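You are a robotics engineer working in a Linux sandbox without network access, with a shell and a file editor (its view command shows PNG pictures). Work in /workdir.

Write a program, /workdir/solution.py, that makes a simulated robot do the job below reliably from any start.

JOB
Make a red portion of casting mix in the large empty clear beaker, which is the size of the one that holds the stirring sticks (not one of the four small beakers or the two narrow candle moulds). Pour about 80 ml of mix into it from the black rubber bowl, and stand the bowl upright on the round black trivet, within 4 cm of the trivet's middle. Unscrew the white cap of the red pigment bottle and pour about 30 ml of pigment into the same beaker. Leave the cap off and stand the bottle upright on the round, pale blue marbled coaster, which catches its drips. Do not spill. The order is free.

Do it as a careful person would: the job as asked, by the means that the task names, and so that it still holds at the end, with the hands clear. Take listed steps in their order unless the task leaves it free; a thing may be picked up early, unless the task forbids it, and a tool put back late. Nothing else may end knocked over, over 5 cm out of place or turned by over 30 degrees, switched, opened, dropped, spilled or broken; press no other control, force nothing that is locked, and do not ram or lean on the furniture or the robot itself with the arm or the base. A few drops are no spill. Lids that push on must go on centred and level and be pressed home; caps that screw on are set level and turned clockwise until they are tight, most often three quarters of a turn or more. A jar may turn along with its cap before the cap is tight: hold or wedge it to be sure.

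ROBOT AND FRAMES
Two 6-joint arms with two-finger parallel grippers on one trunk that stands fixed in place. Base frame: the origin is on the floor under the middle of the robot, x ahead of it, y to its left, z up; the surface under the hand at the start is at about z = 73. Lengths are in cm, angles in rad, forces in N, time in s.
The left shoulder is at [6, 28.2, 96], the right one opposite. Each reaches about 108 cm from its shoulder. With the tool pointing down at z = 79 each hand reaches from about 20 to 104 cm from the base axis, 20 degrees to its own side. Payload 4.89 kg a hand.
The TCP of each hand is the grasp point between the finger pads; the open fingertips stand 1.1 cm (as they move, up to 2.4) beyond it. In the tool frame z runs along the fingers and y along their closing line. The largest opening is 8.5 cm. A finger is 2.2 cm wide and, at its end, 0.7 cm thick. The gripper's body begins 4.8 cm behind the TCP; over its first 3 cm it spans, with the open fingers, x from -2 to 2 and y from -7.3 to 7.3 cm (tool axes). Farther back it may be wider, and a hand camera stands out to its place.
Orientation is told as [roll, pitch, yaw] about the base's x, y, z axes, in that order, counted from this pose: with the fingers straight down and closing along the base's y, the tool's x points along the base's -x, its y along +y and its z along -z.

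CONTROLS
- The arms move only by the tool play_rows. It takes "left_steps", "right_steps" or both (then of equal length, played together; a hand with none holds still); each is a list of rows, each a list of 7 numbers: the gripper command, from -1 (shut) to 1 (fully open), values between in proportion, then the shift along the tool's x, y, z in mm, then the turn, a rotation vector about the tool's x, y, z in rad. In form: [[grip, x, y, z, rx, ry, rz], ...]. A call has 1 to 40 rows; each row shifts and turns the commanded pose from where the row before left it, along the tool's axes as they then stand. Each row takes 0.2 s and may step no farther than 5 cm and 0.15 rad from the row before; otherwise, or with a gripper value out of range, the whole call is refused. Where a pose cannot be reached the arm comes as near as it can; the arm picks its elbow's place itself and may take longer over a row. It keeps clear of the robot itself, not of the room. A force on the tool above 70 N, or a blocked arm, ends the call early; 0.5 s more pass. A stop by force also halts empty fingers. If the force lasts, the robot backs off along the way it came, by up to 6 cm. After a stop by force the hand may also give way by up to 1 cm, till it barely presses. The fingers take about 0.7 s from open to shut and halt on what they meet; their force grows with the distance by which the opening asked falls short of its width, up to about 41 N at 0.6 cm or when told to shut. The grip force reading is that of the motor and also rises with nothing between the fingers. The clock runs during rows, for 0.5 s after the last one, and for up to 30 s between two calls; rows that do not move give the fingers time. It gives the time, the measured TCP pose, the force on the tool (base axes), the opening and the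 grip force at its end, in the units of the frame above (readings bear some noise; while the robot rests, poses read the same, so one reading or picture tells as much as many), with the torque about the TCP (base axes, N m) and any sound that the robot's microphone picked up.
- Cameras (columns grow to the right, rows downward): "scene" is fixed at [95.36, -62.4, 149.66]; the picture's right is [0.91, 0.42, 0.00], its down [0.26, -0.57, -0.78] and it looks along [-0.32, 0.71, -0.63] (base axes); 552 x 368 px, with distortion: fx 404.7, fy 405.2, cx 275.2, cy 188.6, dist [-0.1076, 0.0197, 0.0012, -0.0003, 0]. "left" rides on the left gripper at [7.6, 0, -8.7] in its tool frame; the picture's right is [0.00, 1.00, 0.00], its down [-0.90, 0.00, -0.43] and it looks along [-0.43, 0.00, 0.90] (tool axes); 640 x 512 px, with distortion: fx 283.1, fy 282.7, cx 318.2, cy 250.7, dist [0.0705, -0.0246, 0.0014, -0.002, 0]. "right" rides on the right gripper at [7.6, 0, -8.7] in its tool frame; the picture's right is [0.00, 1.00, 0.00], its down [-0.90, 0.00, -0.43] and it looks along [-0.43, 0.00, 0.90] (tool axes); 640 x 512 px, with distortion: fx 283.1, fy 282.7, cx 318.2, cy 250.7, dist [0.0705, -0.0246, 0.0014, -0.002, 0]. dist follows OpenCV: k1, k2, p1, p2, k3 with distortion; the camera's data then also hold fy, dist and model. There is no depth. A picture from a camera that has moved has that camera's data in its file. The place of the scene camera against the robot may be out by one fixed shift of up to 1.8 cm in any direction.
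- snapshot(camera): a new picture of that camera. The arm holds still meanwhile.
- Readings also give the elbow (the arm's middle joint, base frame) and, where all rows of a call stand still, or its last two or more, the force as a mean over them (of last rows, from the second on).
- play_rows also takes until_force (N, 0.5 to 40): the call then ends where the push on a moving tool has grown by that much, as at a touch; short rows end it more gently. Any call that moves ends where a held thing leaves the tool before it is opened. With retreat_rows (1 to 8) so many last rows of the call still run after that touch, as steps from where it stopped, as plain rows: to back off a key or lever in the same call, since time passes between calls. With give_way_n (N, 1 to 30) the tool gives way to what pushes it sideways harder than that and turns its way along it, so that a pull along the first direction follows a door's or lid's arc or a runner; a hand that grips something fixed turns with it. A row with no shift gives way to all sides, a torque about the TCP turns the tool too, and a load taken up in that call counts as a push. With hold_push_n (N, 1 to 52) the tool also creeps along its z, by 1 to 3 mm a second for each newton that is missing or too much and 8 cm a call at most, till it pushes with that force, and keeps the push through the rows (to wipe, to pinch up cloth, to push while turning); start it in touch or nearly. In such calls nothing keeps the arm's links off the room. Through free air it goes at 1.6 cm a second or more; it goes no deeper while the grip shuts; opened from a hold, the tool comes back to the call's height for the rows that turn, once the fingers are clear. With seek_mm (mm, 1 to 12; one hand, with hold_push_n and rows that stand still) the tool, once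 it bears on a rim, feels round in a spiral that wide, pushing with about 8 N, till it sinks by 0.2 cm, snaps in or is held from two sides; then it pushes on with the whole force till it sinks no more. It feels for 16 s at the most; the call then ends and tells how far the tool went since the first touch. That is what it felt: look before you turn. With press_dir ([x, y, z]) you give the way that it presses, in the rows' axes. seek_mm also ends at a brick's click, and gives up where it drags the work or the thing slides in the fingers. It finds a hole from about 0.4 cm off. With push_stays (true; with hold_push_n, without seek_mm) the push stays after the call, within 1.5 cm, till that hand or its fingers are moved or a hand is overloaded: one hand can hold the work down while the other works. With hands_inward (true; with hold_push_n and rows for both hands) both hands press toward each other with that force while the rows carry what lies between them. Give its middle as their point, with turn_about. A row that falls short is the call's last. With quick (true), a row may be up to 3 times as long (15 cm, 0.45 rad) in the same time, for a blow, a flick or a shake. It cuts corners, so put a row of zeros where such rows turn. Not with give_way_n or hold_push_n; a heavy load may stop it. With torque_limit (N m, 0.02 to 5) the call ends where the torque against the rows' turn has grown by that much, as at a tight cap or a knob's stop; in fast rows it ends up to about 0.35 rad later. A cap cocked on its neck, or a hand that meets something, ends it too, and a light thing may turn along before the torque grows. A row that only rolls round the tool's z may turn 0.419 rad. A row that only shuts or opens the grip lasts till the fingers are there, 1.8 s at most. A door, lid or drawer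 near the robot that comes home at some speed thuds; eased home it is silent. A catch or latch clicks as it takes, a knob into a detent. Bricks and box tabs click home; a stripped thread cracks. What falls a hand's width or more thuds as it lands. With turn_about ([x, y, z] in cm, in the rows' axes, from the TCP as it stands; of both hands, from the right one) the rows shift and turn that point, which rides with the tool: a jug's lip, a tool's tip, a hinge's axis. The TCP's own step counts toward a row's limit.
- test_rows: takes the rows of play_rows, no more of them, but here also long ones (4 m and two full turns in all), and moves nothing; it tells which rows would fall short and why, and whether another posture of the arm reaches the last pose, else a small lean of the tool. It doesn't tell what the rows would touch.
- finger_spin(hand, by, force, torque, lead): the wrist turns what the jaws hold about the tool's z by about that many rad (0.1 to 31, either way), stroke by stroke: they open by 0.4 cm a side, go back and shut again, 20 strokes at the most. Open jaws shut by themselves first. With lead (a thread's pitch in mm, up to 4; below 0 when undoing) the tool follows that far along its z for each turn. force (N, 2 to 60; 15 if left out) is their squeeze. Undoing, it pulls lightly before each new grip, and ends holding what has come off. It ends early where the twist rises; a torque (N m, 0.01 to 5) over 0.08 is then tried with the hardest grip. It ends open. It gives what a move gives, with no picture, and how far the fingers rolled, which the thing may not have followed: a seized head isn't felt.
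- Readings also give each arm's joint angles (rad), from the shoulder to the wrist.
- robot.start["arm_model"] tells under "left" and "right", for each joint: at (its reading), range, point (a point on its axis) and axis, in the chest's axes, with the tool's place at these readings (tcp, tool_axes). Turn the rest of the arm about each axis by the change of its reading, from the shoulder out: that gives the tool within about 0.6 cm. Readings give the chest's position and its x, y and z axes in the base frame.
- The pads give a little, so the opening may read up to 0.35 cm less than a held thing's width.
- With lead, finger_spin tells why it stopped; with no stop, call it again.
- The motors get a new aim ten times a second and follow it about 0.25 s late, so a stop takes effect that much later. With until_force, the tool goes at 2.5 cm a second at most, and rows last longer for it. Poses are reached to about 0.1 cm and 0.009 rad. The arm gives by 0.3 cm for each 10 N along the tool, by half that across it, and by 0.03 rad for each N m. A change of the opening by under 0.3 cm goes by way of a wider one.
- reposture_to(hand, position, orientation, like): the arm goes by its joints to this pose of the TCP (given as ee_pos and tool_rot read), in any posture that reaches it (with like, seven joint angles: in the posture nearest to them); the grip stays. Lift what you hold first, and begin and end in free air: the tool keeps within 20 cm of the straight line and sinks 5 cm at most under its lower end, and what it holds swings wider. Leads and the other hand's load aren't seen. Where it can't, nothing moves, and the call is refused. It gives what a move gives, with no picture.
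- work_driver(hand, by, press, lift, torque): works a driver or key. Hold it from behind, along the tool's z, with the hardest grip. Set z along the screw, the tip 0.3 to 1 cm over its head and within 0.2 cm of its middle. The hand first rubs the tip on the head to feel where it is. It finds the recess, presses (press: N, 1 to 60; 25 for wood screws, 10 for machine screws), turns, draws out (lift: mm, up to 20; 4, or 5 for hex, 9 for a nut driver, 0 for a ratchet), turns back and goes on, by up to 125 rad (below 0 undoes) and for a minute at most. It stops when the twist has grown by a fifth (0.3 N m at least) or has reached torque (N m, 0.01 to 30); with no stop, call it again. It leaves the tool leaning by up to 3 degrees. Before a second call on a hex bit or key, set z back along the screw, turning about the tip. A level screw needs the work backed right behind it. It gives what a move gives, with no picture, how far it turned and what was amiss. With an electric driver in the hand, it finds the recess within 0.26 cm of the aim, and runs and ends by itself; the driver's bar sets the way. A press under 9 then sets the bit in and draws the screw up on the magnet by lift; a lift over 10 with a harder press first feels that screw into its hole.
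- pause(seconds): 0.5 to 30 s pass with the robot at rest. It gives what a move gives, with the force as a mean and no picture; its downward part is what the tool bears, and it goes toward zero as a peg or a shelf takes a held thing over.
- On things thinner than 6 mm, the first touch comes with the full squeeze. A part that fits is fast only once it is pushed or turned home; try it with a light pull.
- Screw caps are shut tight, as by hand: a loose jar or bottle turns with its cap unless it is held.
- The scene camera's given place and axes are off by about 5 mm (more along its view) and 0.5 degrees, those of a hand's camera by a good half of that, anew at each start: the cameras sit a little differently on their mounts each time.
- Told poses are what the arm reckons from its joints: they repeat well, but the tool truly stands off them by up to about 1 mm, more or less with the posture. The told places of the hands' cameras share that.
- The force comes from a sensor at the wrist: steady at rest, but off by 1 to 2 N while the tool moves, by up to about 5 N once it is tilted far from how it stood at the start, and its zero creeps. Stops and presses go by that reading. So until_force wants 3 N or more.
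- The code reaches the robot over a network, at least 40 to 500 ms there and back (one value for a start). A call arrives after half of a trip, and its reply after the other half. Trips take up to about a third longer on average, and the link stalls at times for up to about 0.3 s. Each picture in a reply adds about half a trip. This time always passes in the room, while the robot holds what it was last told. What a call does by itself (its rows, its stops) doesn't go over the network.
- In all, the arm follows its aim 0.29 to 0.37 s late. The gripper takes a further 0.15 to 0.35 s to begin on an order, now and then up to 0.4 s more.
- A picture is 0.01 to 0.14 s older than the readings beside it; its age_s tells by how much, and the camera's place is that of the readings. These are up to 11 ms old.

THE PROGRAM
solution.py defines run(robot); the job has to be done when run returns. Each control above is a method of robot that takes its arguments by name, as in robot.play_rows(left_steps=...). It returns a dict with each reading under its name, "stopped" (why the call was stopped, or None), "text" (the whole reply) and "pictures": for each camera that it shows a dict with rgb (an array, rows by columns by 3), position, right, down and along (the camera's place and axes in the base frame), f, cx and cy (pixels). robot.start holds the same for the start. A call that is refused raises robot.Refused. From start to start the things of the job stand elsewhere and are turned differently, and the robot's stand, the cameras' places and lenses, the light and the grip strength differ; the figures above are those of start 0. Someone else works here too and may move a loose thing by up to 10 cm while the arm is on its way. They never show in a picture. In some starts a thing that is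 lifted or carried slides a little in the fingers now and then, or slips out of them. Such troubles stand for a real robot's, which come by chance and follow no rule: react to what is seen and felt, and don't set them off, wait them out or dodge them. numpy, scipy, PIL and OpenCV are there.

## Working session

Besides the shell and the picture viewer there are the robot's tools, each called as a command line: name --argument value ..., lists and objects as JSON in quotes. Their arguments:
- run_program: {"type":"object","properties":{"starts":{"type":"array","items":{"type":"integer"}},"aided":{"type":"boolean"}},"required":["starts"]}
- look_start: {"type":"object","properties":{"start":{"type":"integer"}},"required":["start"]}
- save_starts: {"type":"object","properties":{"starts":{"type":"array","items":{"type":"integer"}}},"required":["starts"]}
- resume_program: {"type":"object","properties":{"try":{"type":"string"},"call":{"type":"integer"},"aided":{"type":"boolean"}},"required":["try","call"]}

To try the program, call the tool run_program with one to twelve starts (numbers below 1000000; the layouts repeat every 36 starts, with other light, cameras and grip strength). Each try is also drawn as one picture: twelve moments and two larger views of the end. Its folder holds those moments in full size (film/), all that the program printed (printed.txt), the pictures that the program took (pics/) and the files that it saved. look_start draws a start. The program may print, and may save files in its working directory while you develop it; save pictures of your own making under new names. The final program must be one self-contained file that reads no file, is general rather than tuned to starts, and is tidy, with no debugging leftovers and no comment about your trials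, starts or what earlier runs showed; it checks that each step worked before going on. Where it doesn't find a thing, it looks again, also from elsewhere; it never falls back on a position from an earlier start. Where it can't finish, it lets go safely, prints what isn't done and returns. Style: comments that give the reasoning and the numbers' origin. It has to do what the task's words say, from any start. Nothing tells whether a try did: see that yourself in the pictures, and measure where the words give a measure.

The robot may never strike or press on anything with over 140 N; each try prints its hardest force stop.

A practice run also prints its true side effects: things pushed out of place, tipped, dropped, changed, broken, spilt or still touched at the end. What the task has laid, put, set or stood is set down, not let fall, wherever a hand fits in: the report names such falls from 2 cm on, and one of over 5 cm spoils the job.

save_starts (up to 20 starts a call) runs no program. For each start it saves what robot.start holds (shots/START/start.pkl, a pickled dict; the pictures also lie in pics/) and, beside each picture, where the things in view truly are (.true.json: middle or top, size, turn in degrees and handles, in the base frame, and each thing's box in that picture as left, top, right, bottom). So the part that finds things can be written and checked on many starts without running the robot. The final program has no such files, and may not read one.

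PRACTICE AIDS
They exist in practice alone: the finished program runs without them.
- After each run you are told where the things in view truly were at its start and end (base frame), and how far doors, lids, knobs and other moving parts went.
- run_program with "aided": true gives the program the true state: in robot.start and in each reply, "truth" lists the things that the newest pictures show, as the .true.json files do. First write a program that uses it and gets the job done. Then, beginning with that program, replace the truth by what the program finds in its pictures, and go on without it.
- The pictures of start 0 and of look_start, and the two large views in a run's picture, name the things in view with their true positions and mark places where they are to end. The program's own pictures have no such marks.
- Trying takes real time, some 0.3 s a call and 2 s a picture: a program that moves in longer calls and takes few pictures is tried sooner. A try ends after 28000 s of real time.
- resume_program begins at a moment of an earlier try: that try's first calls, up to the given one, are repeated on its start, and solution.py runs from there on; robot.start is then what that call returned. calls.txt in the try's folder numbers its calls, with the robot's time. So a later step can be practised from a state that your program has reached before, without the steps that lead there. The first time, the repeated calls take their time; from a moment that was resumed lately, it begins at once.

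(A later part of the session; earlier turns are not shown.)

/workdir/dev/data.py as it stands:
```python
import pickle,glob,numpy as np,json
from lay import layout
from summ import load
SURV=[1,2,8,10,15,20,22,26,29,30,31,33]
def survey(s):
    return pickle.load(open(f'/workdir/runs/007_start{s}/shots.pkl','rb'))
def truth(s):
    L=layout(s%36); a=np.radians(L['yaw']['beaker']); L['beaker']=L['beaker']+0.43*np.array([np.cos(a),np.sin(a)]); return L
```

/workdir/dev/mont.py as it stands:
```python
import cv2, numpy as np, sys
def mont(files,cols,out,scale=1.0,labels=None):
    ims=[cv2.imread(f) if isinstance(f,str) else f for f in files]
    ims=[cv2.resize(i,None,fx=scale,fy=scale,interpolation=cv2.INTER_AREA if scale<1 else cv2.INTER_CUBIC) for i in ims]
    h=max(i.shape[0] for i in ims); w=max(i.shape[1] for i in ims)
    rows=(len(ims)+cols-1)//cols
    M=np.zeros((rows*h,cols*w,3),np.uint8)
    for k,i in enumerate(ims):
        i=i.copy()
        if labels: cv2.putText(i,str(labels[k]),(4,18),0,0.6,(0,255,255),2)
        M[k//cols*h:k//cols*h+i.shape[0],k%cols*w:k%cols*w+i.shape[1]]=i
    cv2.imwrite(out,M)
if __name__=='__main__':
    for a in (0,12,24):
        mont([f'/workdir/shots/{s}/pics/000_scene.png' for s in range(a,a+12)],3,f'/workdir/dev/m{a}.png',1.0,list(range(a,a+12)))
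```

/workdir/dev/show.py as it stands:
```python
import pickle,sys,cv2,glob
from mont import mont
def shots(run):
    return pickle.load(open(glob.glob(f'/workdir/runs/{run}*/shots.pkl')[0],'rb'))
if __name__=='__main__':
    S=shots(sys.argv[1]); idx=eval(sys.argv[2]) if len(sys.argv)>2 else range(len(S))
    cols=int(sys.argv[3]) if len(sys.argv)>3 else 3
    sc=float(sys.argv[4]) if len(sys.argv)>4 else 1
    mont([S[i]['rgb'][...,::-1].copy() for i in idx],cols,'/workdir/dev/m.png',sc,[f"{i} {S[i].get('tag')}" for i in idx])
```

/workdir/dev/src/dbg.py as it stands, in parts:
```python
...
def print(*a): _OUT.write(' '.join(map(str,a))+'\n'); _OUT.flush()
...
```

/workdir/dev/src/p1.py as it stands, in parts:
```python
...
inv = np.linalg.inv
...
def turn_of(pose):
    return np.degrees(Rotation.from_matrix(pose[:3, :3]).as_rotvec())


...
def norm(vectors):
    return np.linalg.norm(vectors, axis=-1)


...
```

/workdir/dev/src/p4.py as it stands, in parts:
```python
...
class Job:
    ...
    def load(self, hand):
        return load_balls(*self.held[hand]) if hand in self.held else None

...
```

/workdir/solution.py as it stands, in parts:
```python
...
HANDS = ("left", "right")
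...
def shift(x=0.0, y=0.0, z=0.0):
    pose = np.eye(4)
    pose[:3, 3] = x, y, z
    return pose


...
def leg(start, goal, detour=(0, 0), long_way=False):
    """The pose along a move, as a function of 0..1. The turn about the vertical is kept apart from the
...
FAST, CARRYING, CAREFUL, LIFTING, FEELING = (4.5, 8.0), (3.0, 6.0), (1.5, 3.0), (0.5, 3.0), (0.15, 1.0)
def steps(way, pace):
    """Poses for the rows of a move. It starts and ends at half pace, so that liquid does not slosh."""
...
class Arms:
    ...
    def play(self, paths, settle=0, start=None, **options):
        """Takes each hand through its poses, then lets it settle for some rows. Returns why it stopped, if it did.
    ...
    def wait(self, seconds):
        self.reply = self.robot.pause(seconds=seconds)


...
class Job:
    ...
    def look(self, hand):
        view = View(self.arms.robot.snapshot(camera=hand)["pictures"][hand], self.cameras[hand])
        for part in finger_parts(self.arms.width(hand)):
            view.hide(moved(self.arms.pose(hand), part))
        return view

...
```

View /workdir/dev/m.png

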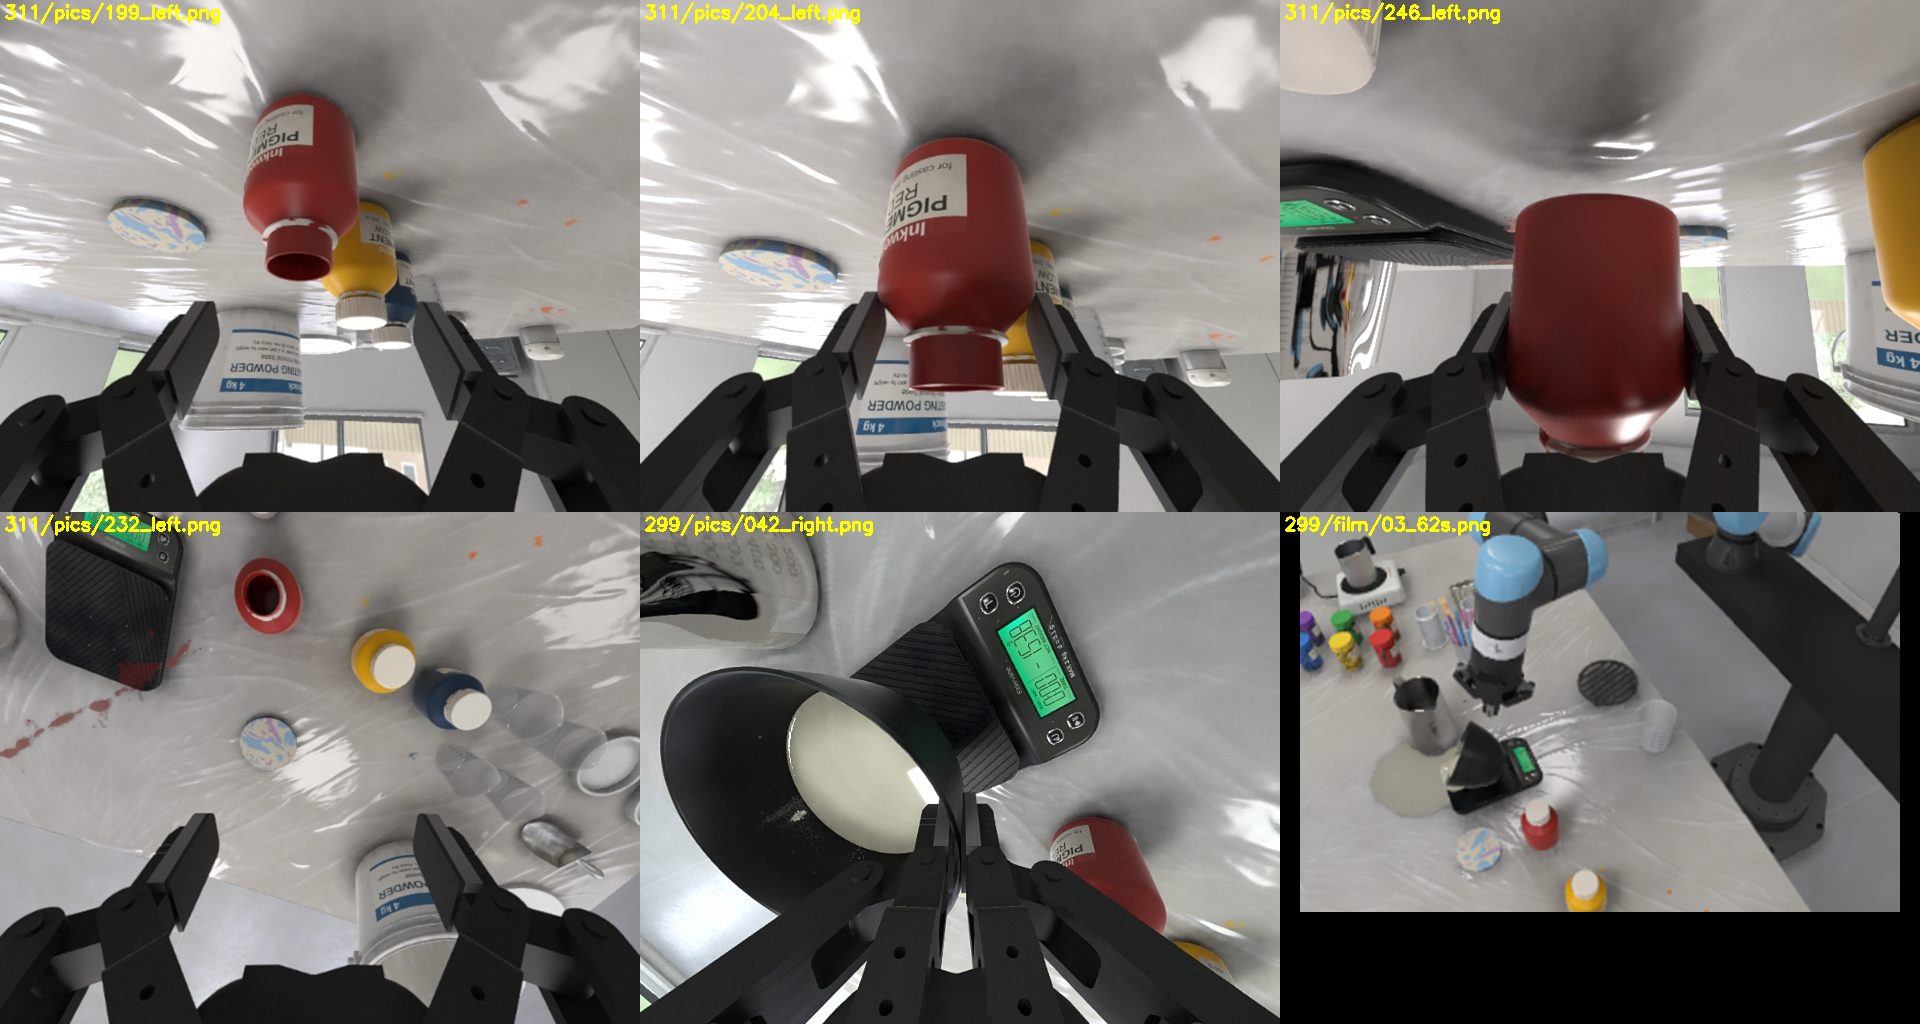

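```bash
cd /workdir; cat dev/final_026.py > solution.py; cat >> solution.py <<'EOF'


def run(robot):
    job = Job(robot)
    job.arms.wait(0.5)
    hand = min(HANDS, key=job.arms.width)
    job.arms.opening[hand] = 0
    def say(tag):
        r = job.arms.reply
        print(tag, r["clock"], r[hand + "_ee_pos"][2], "w", r[hand + "_grip_width"], "grip", r[hand + "_finger_force"],
              "F", r[hand + "_wrist_force"], "T", r[hand + "_wrist_torque"], r["stopped"], r.get("sound"))
    say("start")
    for k in range(6):
        pose = job.arms.pose(hand)
        stopped = job.arms.play({hand: steps(leg(pose, shift(z=2) @ pose), LIFTING)})
        say(k)
        job.look(hand)
        if stopped:
            print(job.arms.reply["text"])
            break
    job.arms.wait(1.5)
    say("end")
    job.look(hand)
EOF
```

```text
(no output)
```

resume_program --try "026_start299" --call 35

```text
start 299: the program ran to its end; ended at 77 s after 15 calls; force stops 0; side effects: mixing bowl is still touched; picture: runs/027_start299/film.png
truly, at the start (base frame, cm): rubber mixing bowl middle [92.2, -4.6, 80.3], turned -88.0 degrees; large beaker middle [55.1, 0.8, 77.9], turned 146.0 degrees; trivet top [57.0, -18.0, 74.4], turned -161.0 degrees; pigment bottle middle [84.5, 11.4, 78.0], turned 39.0 degrees; blue marbled coaster middle [96.5, 9.6, 73.5], turned -33.0 degrees; trivet middle [57.0, -18.0, 73.7], turned -161.0 degrees; stirring stick middle [82.8, -36.2, 80.4], turned -143.0 degrees; stirring stick middle [81.9, -37.5, 80.4], turned -111.0 degrees; stirring stick middle [84.1, -35.7, 80.4], turned -174.0 degrees; stirring stick middle [81.8, -38.9, 80.4], turned -81.0 degrees; power button middle [81.8, -9.4, 74.8], slid to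 -0.0 (shut 0.0, open 0.1); stirring stick middle [85.5, -36.0, 80.4], turned 158.0 degrees; tare button middle [83.4, -9.7, 75.1], slid to -0.0 (shut 0.0, open 0.1); stirring stick middle [82.4, -40.3, 80.4], turned -50.0 degrees; stirring stick middle [86.7, -36.8, 80.4], turned 128.0 degrees; stirring stick middle [83.5, -41.1, 80.4], turned -21.0 degrees
truly, at the end (base frame, cm): rubber mixing bowl middle [92.3, -4.9, 92.9], turned -86.0 degrees; large beaker middle [55.1, 0.8, 77.9], turned 146.0 degrees; trivet top [57.0, -18.0, 74.4], turned -161.0 degrees; pigment bottle middle [84.5, 11.4, 78.0], turned 39.0 degrees; blue marbled coaster middle [96.5, 9.6, 73.5], turned -33.0 degrees; red pigment cap middle [84.5, 11.4, 82.5], turned 39.0 degrees; ribbed scale mat middle [92.4, -4.6, 75.8], turned -88.0 degrees; unit button middle [83.1, -0.2, 75.1], slid to -0.0 (shut 0.0, open 0.1); timer button middle [81.5, -0.6, 74.8], slid to -0.0 (shut 0.0, open 0.1); digital scale middle [89.5, -4.7, 74.3], turned -88.0 degrees; tare button middle [83.4, -9.7, 75.1], slid to -0.0 (shut 0.0, open 0.1); power button middle [81.8, -9.4, 74.8], slid to -0.0 (shut 0.0, open 0.1); steel measuring jug middle [98.8, -22.3, 79.9], turned -66.0 degrees; yellow pigment cap middle [82.0, 26.5, 82.5], turned -80.0 degrees; pigment bottle middle [82.0, 26.5, 78.0], turned -80.0 degrees; stirring stick middle [84.1, -35.7, 80.4], turned -174.0 degrees
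truly, parts that move: power button slides from 0 (shut) to 1 (open) mm: -0 at the start, -0 to -0 on the way, -0 at the end; tare button slides from 0 (shut) to 1 (open) mm: -0 at the start, -0 to -0 on the way, -0 at the end; timer button slides from 0 (shut) to 1 (open) mm: -0 at the start, -0 to -0 on the way, -0 at the end; unit button slides from 0 (shut) to 1 (open) mm: -0 at the start, -0 to -0 on the way, -0 at the end
start 61.2 86.61 w 0.32 grip 25.6 F [-0.6, 0.0, -3.9] T [0.09, 0.11, -0.02] None None
0 63.2 88.55 w 0.35 grip 26.2 F [0.1, -0.4, -4.0] T [0.11, 0.1, 0.0] None None
1 65.4 90.58 w 0.35 grip 26.1 F [-0.6, -0.4, -3.4] T [0.2, 0.14, 0.01] None None
2 67.7 92.56 w 0.35 grip 26.5 F [-0.4, -0.1, -3.9] T [0.14, 0.14, -0.01] None None
3 69.9 94.56 w 0.35 grip 25.9 F [-0.8, -0.2, -3.7] T [0.17, 0.08, 0.0] None None
4 71.9 96.54 w 0.35 grip 26.1 F [-0.7, -0.2, -4.0] T [0.15, 0.11, 0.01] None None
5 74.2 98.56 w 0.35 grip 26.3 F [-0.5, -0.1, -4.2] T [0.14, 0.12, 0.01] None None
end 76.5 98.55 w 0.35 grip 26.0 F [-0.6, 0.0, -3.8] T [0.14, 0.12, 0.0] None None
```

```bash
cd /workdir; cp solution.py dev/diag_rise.py; cp dev/final_026.py solution.py; ls runs | tail -2; ls runs/027*/pics
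```

```text
026_start323
027_start299
043_right.json
043_right.png
047_right.json
047_right.png
049_right.json
049_right.png
052_right.json
052_right.png
054_right.json
054_right.png
056_right.json
056_right.png
059_right.json
059_right.png
061_right.json
061_right.png
```

```bash
cd /workdir/dev; python -c "
from mont import mont
import glob
f=sorted(glob.glob('/workdir/runs/027*/pics/*.png'))
mont(f,4,'m.png',0.75,[x[-13:] for x in f])"
```

```text
(no output)
```

View /workdir/dev/m.png

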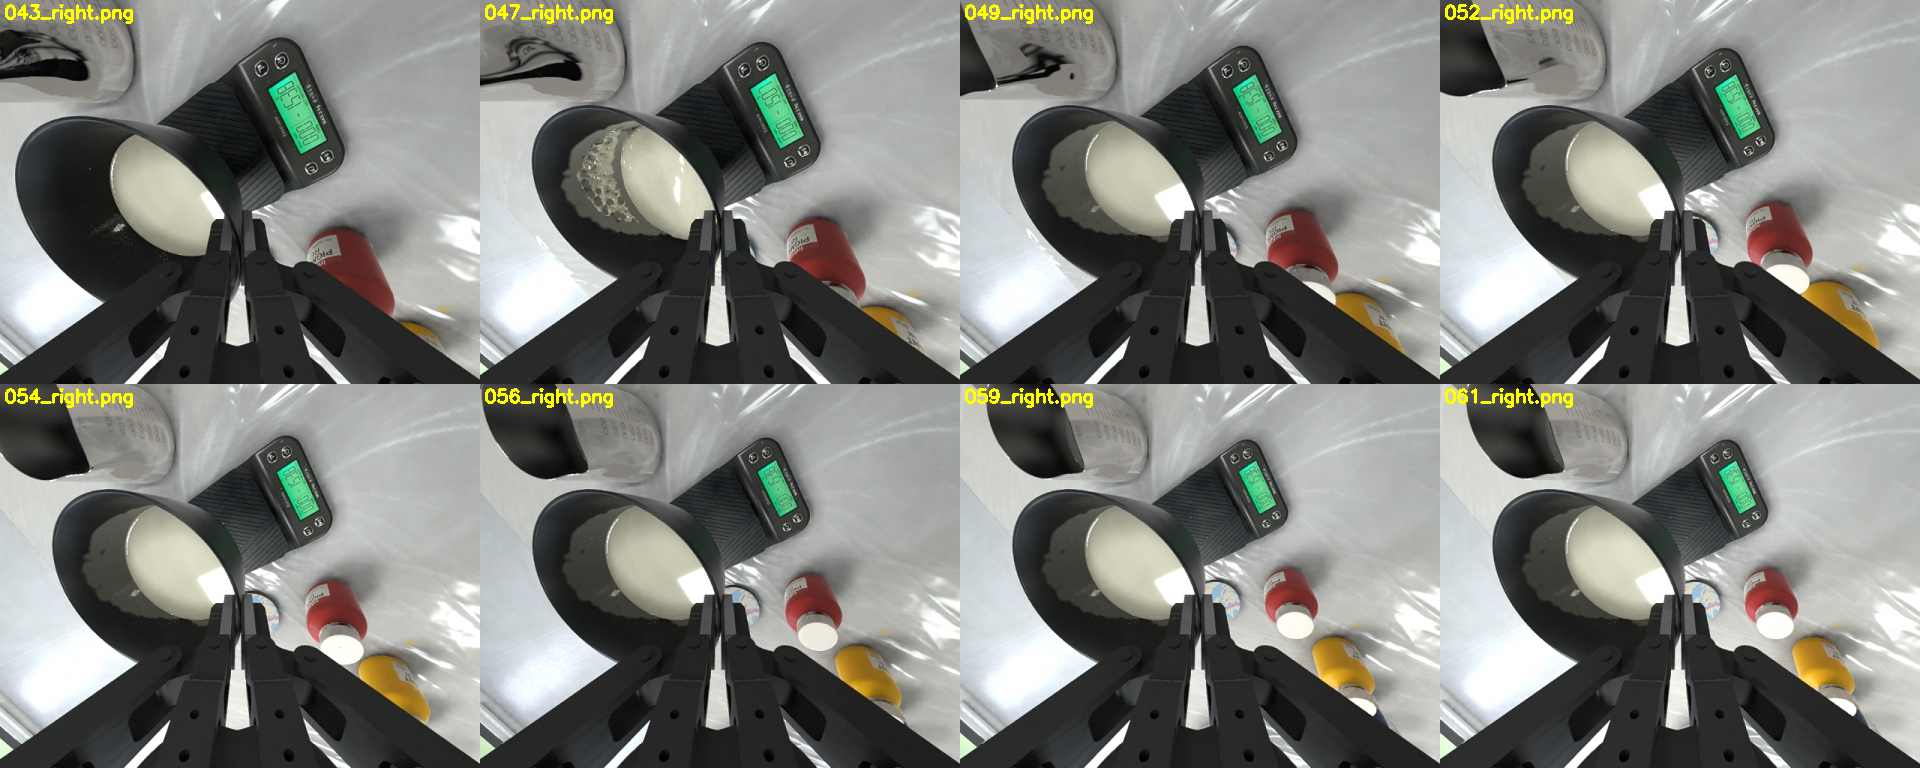

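```bash
cd /workdir/dev; cat t48.py | head -50; cat dbg.py | head -80; cat ed.py; ls ../runs | sed 's/_.*//' | uniq -c | tr '\n' ' '
```

```text
from t28 import *
import glob,json,os
def gauges(r):
    d=f'/workdir/runs/{r}'; C=[l.split()[-1] for l in open(d+'/calls.txt') if l[0].isdigit()]
    P=sorted(f for f in glob.glob(d+'/pics/*.png') if not os.path.basename(f).startswith('000'))
    idx=[i for i,c in enumerate(C) if c=='snapshot']; assert len(idx)==len(P),(len(idx),len(P))
    out=[]
    for i,f in zip(idx,P):
        if C[i-1]=='pause':
            p=json.load(open(f[:-3]+'json')); p['rgb']=cv2.imread(f)[...,::-1]; v=View(p,Camera(np.eye(4))); v.i=i; out.append(v)
    return out
if __name__=='__main__':
    ims=[];lab=[]
    for r in sys.argv[1:]:
        V=gauges(r); k=max(j for j in range(1,len(V)) if V[j].i-V[j-1].i>10); V=V[k:]
        place=settle([V[0]],'beaker',shift(*truth(int(r[9:]))['beaker'],TABLE))[1]
        for v in V:
            P=fit([v], lambda by: [(shift(*by) @ place, SHAPES["beaker"])], [0.15, 0.15, 0.2], (0.5, 0.3, 0.15))[0]; ml=read_level(v,place,100)
            ims.append(pic(v,P,ml,3.3)); lab.append('%s %.0f'%(r[9:],ml or -1)); print(r,P[:3,3].round(2),ml)
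        while len(ims)%5: ims.append(ims[0]*0); lab.append('')
    mont(ims,5,'m.png',1,lab)
def sub(f,a,b):
    f='/workdir/dev/src/'+f; s=open(f).read(); assert s.count(a)==1,(f,a,s.count(a)); open(f,'w').write(s.replace(a,b))
def between(f,a,b,new):
    f='/workdir/dev/src/'+f; s=open(f).read(); assert s.count(a)==1,(f,a,s.count(a)); i=s.index(a); j=s.index(b,i) if b else len(s); open(f,'w').write(s[:i]+new+s[j:])
      1 003       1 004       1 005       1 006      12 007       2 008       3 009       1 010       2 011       8 012       6 013       9 014       1 015       2 016      12 017       3 018      12 019      12 020       2 021      12 022      12 023       1 024       1 025      12 026       1 027 cat: dbg.py: No such file or directory
```

```bash
cd /workdir/dev; cat src/dbg.py; head -20 t28.py; nproc; head -30 ../runs/017*/printed.txt | cut -c1-200 | head -50; cat ../runs/014_start110/printed.txt | cut -c1-200 | sed -n '20,70p'
```

```text
# ======== development wrapper (not part of the final file)
import pickle, time, traceback, functools
_OUT=open('log.txt','w') if __name__!='solution' else None
def print(*a): _OUT.write(' '.join(map(str,a))+'\n'); _OUT.flush()
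_LOG=[]; _JOB=[None]; _TRUTH=[None]
def _f(x):
    if isinstance(x,np.ndarray):
        if x.shape==(4,4): return 'P'+str(x[:3,3].round(2).tolist())+str(turn_of(x).round(1).tolist())
        return str(x.round(2).tolist()) if x.size<13 else 'arr'
    if isinstance(x,(float,np.floating)): return f'{x:.2f}'
    if isinstance(x,(tuple,list)): return '('+' '.join(_f(y) for y in x[:8])+')'
    if isinstance(x,(str,int,bool,type(None),np.bool_)): return str(x)
    return getattr(x,'name','')
def _trace(owner,name,enter=False):
    f=getattr(owner,name) if owner else globals()[name]
    @functools.wraps(f)
    def g(*a,**k):
        t=lambda: _JOB[0].arms.reply['clock']
        if enter: print(f'{t():.0f} > {name}',_f(a)); return f(*a,**k)
        r=f(*a,**k); print(f'{t():.0f}   {name}',_f(a),'->',_f(r)); return r
    if owner: setattr(owner,name,g)
    else: globals()[name]=g
_init=Job.__init__
def _i(self,robot): _init(self,robot); _JOB[0]=self
Job.__init__=_i
class _Proxy:
    def __init__(s,r): s._r=r; s.start=r.start; s.Refused=r.Refused
    def __getattr__(s,n):
        f=getattr(s._r,n)
        def g(**k):
            r=f(**k); j=_JOB[0]
            if n=='snapshot':
                c=k['camera']; p=dict(r['pictures'][c]); st=[x.name for x in traceback.extract_stack() if x.name not in('g','look','<listcomp>','<module>')]
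                p.update(cam=c,tag='/'.join(st[-2:]),TL=j.arms.pose('left'),TR=j.arms.pose('right'),w={h:j.arms.width(h) for h in HANDS},truth=r.get('truth'),clock=j.arms.reply['clock'],
                  places={a:b.copy() for a,b in j.places.items()},poured=dict(j.poured),clutter=list(j.planner.clutter),held={h:(v[0].name,v[1]) for h,v in j.held.items()},mount={h:(x.mount,x.grey) for h,x in j.cameras.items()})
                _LOG.append(p)
            elif n!='test_rows':
                if r.get('stopped'): print('      STOP',r['stopped'][:75],[(_f(np.array(r[h+'_ee_pos'])),_f(np.array(r[h+'_wrist_force'])),r[h+'_grip_width']) for h in HANDS if h+'_steps' in k])
                for line in r['text'].split('\n'):
                    if any(w in line for w in('reach','sound','heard','slip','meet')): print('      TEXT',line[:300])
            return r
        return g
_settle=settle; _SH=[0]
def settle(*a):
    r=_settle(*a); _SH[0]=r[0]; return r
_confirm=confirm
def confirm(v,n,last,least):
    r=_confirm(v,n,last,least); print(f"{_JOB[0].arms.reply['clock']:.0f}   confirm pic{len(_LOG)-1} {n} {_SH[0]:.2f}",'NONE' if r is None else (r-last)[:2,3].round(2)); return r
_ts=Job.take_stock
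def _t(self,chart):
    r=_ts(self,chart); print('    stock',r,' '.join(f"{n}{_f(p[:3,3])}{settle(chart.views,n,p)[0]:.2f}" for n,p in self.places.items() if n not in('scale','cap')),len(self.planner.clutter)); return r
Job.take_stock=_t
_rg=Job.regauge; _support=support; _SU=[]
def support(*a):
    _SU.append(_support(*a)); return _SU[-1]
def _r(self,hand,*o):
    g=self.held[hand][1]; r=_rg(self,hand,*o); D=inv(g)@self.held[hand][1]
    print(f"{self.arms.reply['clock']:.0f}   regauge pic{len(_LOG)-1} {len(o)+1}v {_SU[-7]:.2f} {_SU[-1]:.2f}",D[:3,3].round(2),turn_of(D).round(1),self.arms.width(hand),'' if r else 'NONE','SLID' if norm(D[:3,3])>.45 or norm(turn_of(D))>3 else ''); return r
Job.regauge=_r
_tip=Job.tip; _G0={}
def _p(self,hand,frame,deg,per):
    r=_tip(self,hand,frame,deg,per)
    if per<1:
        if _G0.get('n')!=self.held[hand][0].name: _G0.update(n=self.held[hand][0].name,g=self.held[hand][1])
        ax=(inv(frame)@self.arms.pose(hand)@inv(_G0['g']))[:3,2]
        print('      dip',round(deg,1),'reached',round(self.tilt(hand,frame),2),'by first grasp',np.degrees(np.arctan2(ax[0],ax[2])).round(2))
    return r
Job.tip=_p
_feas=feasible
def feasible(plan,purpose):
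    if plan[0]<1.5: print('      tight',purpose,round(plan[0],2))
    return _feas(plan,purpose)
_trace(None,'read_level')
for _n in ('pick','put_at','put_on_rest','pour','uncap','lay_cap'): _trace(Job,_n,True)
_run=run
def run(robot):
    try: _run(_Proxy(robot))
    except Exception: print(traceback.format_exc()[-700:])
    pickle.dump(_LOG,open('shots.pkl','wb'))
    print('END',_JOB[0].arms.reply['clock'],{k:round(float(v),1) for k,v in _JOB[0].poured.items()})
from vt import *
def readings(r):
    V,cams=logged(r)
    return [(i,v) for i,v in enumerate(V) if v.p['tag'].endswith('/gauge')]
def bpose(v):
    place=v.p['places']['beaker']; place=settle([v],'beaker',place)[1]
    return place,fit([v], lambda by: [(shift(*by) @ place, SHAPES["beaker"])], [0.15, 0.15, 0.2], (0.5, 0.3, 0.15))[0]
def pic(v,P,ml,k=3.2):
    c=v.pixels(moved(P,[[0,0,3]]))[0].astype(int); lo=c-[48,48]
    im=v.rgb[lo[1]:lo[1]+96,lo[0]:lo[0]+96,::-1]; a,b=np.percentile(im,[1,99]); im=np.clip((im-a)/(b-a)*255,0,255).astype(np.uint8)
    im=cv2.resize(im,None,fx=k,fy=k,interpolation=cv2.INTER_CUBIC)
    for m,col in ((0,(255,0,0)),(ml or 0,(0,255,0))):
        h=np.interp(m,MARKS[1],MARKS[0])
        for u in (v.pixels(moved(P,rings([(3+.055*h,h)],24)))-lo+.5)*k-.5: cv2.circle(im,(int(round(u[0])),int(round(u[1]))),1,col,-1)
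    return im[::-1,::-1].copy()
if __name__=='__main__':
    ims=[];lab=[]
    for r in sys.argv[1:]:
        txt=r
        for i,v in readings(r)[2:]:
2
==> ../runs/017_start147/printed.txt <==

==> ../runs/017_start150/printed.txt <==

==> ../runs/017_start153/printed.txt <==

==> ../runs/017_start154/printed.txt <==

==> ../runs/017_start155/printed.txt <==

==> ../runs/017_start156/printed.txt <==

==> ../runs/017_start158/printed.txt <==

==> ../runs/017_start163/printed.txt <==

==> ../runs/017_start167/printed.txt <==

==> ../runs/017_start169/printed.txt <==

==> ../runs/017_start171/printed.txt <==

==> ../runs/017_start172/printed.txt <==
```

```bash
cd /workdir/dev; cat vt.py | head -40; cat > t52.py <<'EOF'
from vt import *
import glob,pickle,collections
for d in sorted(glob.glob('/workdir/runs/01[4-8]_*/shots.pkl')):
    L=pickle.load(open(d,'rb')); first={}; mx=collections.defaultdict(lambda:np.zeros(3))
    for p in L:
        for h in HANDS:
            if h not in p['held']: first.pop(h,None); continue
            n,g=p['held'][h]; g0=first.setdefault(h,g)
            mx[n]=np.maximum(mx[n],[norm((g-g0)[:3,3]),(g-g0)[2,3],norm(turn_of(inv(g0)@g))])
    print(d[14:26],{k:v.round(1).tolist() for k,v in mx.items()})
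EOF
python t52.py; grep -n "STOP\|SLID\|NONE\|Setback\|> pick" ../runs/014_start110/log.txt | cut -c1-220 | tail -16
```

```text
import time,sys
for f in ('p1','p2','p2b','p3'): exec(open(f'/workdir/dev/src/{f}.py').read())
from show import shots
from mont import mont
from data import *
def mk(p,cams,w=8.5):
    v=View(p,cams[p['cam']]); T=p['TL'] if p['cam']=='left' else p['TR']
    for part in finger_parts(w): v.hide(moved(T,part))
    return v
def views(s):
    cams={h:Camera(np.eye(4)) for h in HANDS}
    V=[mk(p,cams) for p in survey(s)]
    for c in cams.values():
        c.grey=np.percentile(np.vstack([v.rgb[::4,::4][v.shown[::4,::4]>0] for v in V[:10] if v.camera is c]),60,axis=0).astype(np.float32)
    return V,cams
def draw(v,items,crop=None,k=3,pad=15):
    im=np.clip(v.rgb[...,::-1],0,255).astype(np.uint8); im[v.shown==0]//=2
    P=np.vstack([v.pixels(moved(T,c)) for T,sh in items for c,_ in outline(v,T,sh)])
    lo=np.clip(P.min(0)-pad,0,[600,480]).astype(int); hi=np.clip(P.max(0)+pad,lo+20,[640,512]).astype(int)
    if crop is None: lo=np.array([0,0]); hi=np.array([640,512]); k=1
    else: k=crop/max(hi-lo)
    im=cv2.resize(im[lo[1]:hi[1],lo[0]:hi[0]],None,fx=k,fy=k,interpolation=cv2.INTER_CUBIC)
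    for u in ((P-lo+.5)*k-.5)[::3]: cv2.circle(im,(int(round(u[0])),int(round(u[1]))),1,(0,255,0),-1)
    return im
def logged(run):
    S=shots(run); V=[]; cams={h:Camera(*S[-1]['mount'][h]) for h in HANDS}
    for p in S:
        v=mk(p,cams,p['w'][p['cam']]); v.p=p; V.append(v)
    return V,cams
def tru(p,name):
    t=p['truth']; t=t['things'] if isinstance(t,dict) else t
    n={'bowl':'rubber mixing bowl','beaker':'large beaker','trivet':'trivet','coaster':'blue marbled coaster','bottle':'pigment bottle','capped bottle':'pigment bottle'}[name]
    x=[x for x in t if x['name']==n][0]; c=np.array((x.get('centre') or x.get('top'))[:2]); a=np.radians(x['yaw'])
    return c+(0.43*np.array([np.cos(a),np.sin(a)]) if name=='beaker' else 0)
014_start108 {'bowl': [0.1, 0.1, 1.4], 'bottle': [0.2, 0.0, 1.3]}
014_start110 {'bowl': [0.3, 0.3, 1.5], 'capped bottle': [0.2, 0.0, 0.4], 'bottle': [0.3, 0.0, 1.5]}
014_start124 {'bowl': [0.2, 0.0, 1.3], 'bottle': [0.2, 0.0, 0.9]}
014_start125 {'bowl': [0.3, 0.0, 1.5], 'bottle': [0.7, 0.6, 9.9]}
014_start130 {'bowl': [0.1, 0.0, 1.3], 'bottle': [0.2, 0.0, 2.0]}
014_start131 {'bowl': [0.2, 0.0, 1.3]}
014_start132 {'bowl': [0.3, 0.0, 1.4], 'bottle': [0.2, 0.0, 1.5]}
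014_start134 {'bowl': [0.2, 0.0, 1.6], 'bottle': [0.3, 0.0, 1.7]}
014_start140 {'bowl': [0.3, 0.3, 1.3], 'bottle': [0.2, 0.0, 1.8]}
015_start131 {}
016_start0/s {}
016_start1/s {}
017_start147 {'bowl': [0.2, 0.0, 2.0], 'bottle': [0.2, 0.0, 1.3]}
017_start150 {'bowl': [0.2, 0.0, 2.5], 'bottle': [0.2, 0.0, 1.1]}
017_start153 {'bowl': [0.3, 0.0, 2.2], 'bottle': [0.2, 0.0, 1.3]}
017_start154 {'bowl': [0.3, 0.0, 1.9], 'bottle': [0.4, 0.0, 2.0]}
017_start155 {'bowl': [0.3, 0.2, 2.0], 'bottle': [0.3, 0.0, 2.1]}
017_start156 {'bowl': [0.4, 0.0, 1.7], 'capped bottle': [0.1, 0.0, 0.9], 'bottle': [0.3, 0.0, 1.7]}
017_start158 {'bowl': [0.1, 0.0, 1.7], 'bottle': [0.1, 0.0, 0.9]}
017_start163 {'bowl': [0.2, 0.1, 1.6], 'capped bottle': [0.1, 0.0, 1.0], 'bottle': [0.3, 0.0, 2.4]}
017_start167 {'bowl': [0.2, 0.0, 1.6], 'bottle': [0.4, 0.0, 2.7]}
017_start169 {'bowl': [0.3, 0.0, 1.0], 'bottle': [0.3, 0.0, 1.5]}
017_start171 {'bowl': [0.2, 0.0, 2.3], 'bottle': [0.2, 0.0, 4.6]}
017_start172 {'bowl': [0.2, 0.0, 1.4], 'bottle': [0.3, 0.0, 1.1]}
018_start3/s {'bowl': [0.2, 0.0, 2.0], 'bottle': [0.3, 0.3, 8.0]}
018_start6/s {'bowl': [0.4, 0.0, 1.5], 'bottle': [0.3, 0.1, 1.7]}
018_start9/s {'bowl': [1.8, 1.7, 2.8], 'bottle': [0.5, 0.0, 7.0]}
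28:      STOP stopped in row 15 (left hand): the force on the tool changed by as much as  [('[36.05, -9.93, 82.67]', '[-0.6, 0.1, -3.3]', 0.53)]
31:180 > pick ( left capped bottle P[-0.4, 0.0, 6.2][0.0, 145.0, 0.0])
37:      STOP stopped in row 15 (left hand): the force on the tool changed by as much as  [('[45.71, 8.05, 79.33]', '[-0.2, 0.5, -1.3]', 6.76)]
41:      STOP stopped in row 5 (right hand): the force on the tool changed by as much as  [('[46.15, 7.71, 84.1]', '[0.7, 0.8, -0.2]', 4.15)]
42:      STOP stopped in row 5 (right hand): the force on the tool changed by as much as  [('[46.15, 7.65, 84.17]', '[0.5, 0.2, 0.1]', 4.12)]
43:      STOP stopped in row 5 (right hand): the force on the tool changed by as much as  [('[46.11, 7.63, 84.26]', '[-0.1, 0.6, -1.0]', 4.12)]
44:      STOP stopped in row 5 (right hand): the force on the tool changed by as much as  [('[46.08, 7.62, 84.14]', '[-1.4, -0.1, -1.8]', 4.15)]
46:      STOP stopped in row 17 (right hand): the force on the tool changed by as much as [('[71.95, 14.0, 75.24]', '[-0.2, 0.3, 0.4]', 4.12)]
48:369 > pick ( right bottle P[-0.35, -0.2, 6.2][-37.7, 140.8, 11.9])
53:      STOP stopped in row 10 (right hand): the held thing left the tool; the commanded [('[44.72, 7.17, 97.77]', '[0.3, 0.5, -0.4]', 0.0)]
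55:Setback: a move was stopped: stopped in row 10 (right hand): the held thing left the tool; the commanded pose is now the measured one
57:424 > pick ( right bottle P[-0.35, -0.2, 6.2][-37.7, 140.8, 11.9])
62:      STOP stopped in row 7 (right hand): the held thing left the tool; the commanded  [('[46.89, 6.94, 94.57]', '[-0.5, -0.3, 1.0]', 0.0)]
63:Setback: a move was stopped: stopped in row 7 (right hand): the held thing left the tool; the commanded pose is now the measured one
65:478 > pick ( left bottle P[-0.35, -0.2, 6.2][-37.7, 140.8, 11.9])
88:      STOP stopped in row 15 (left hand): the force on the tool changed by as much as  [('[87.55, 15.18, 80.34]', '[-0.3, 0.5, 0.8]', 6.63)]
```

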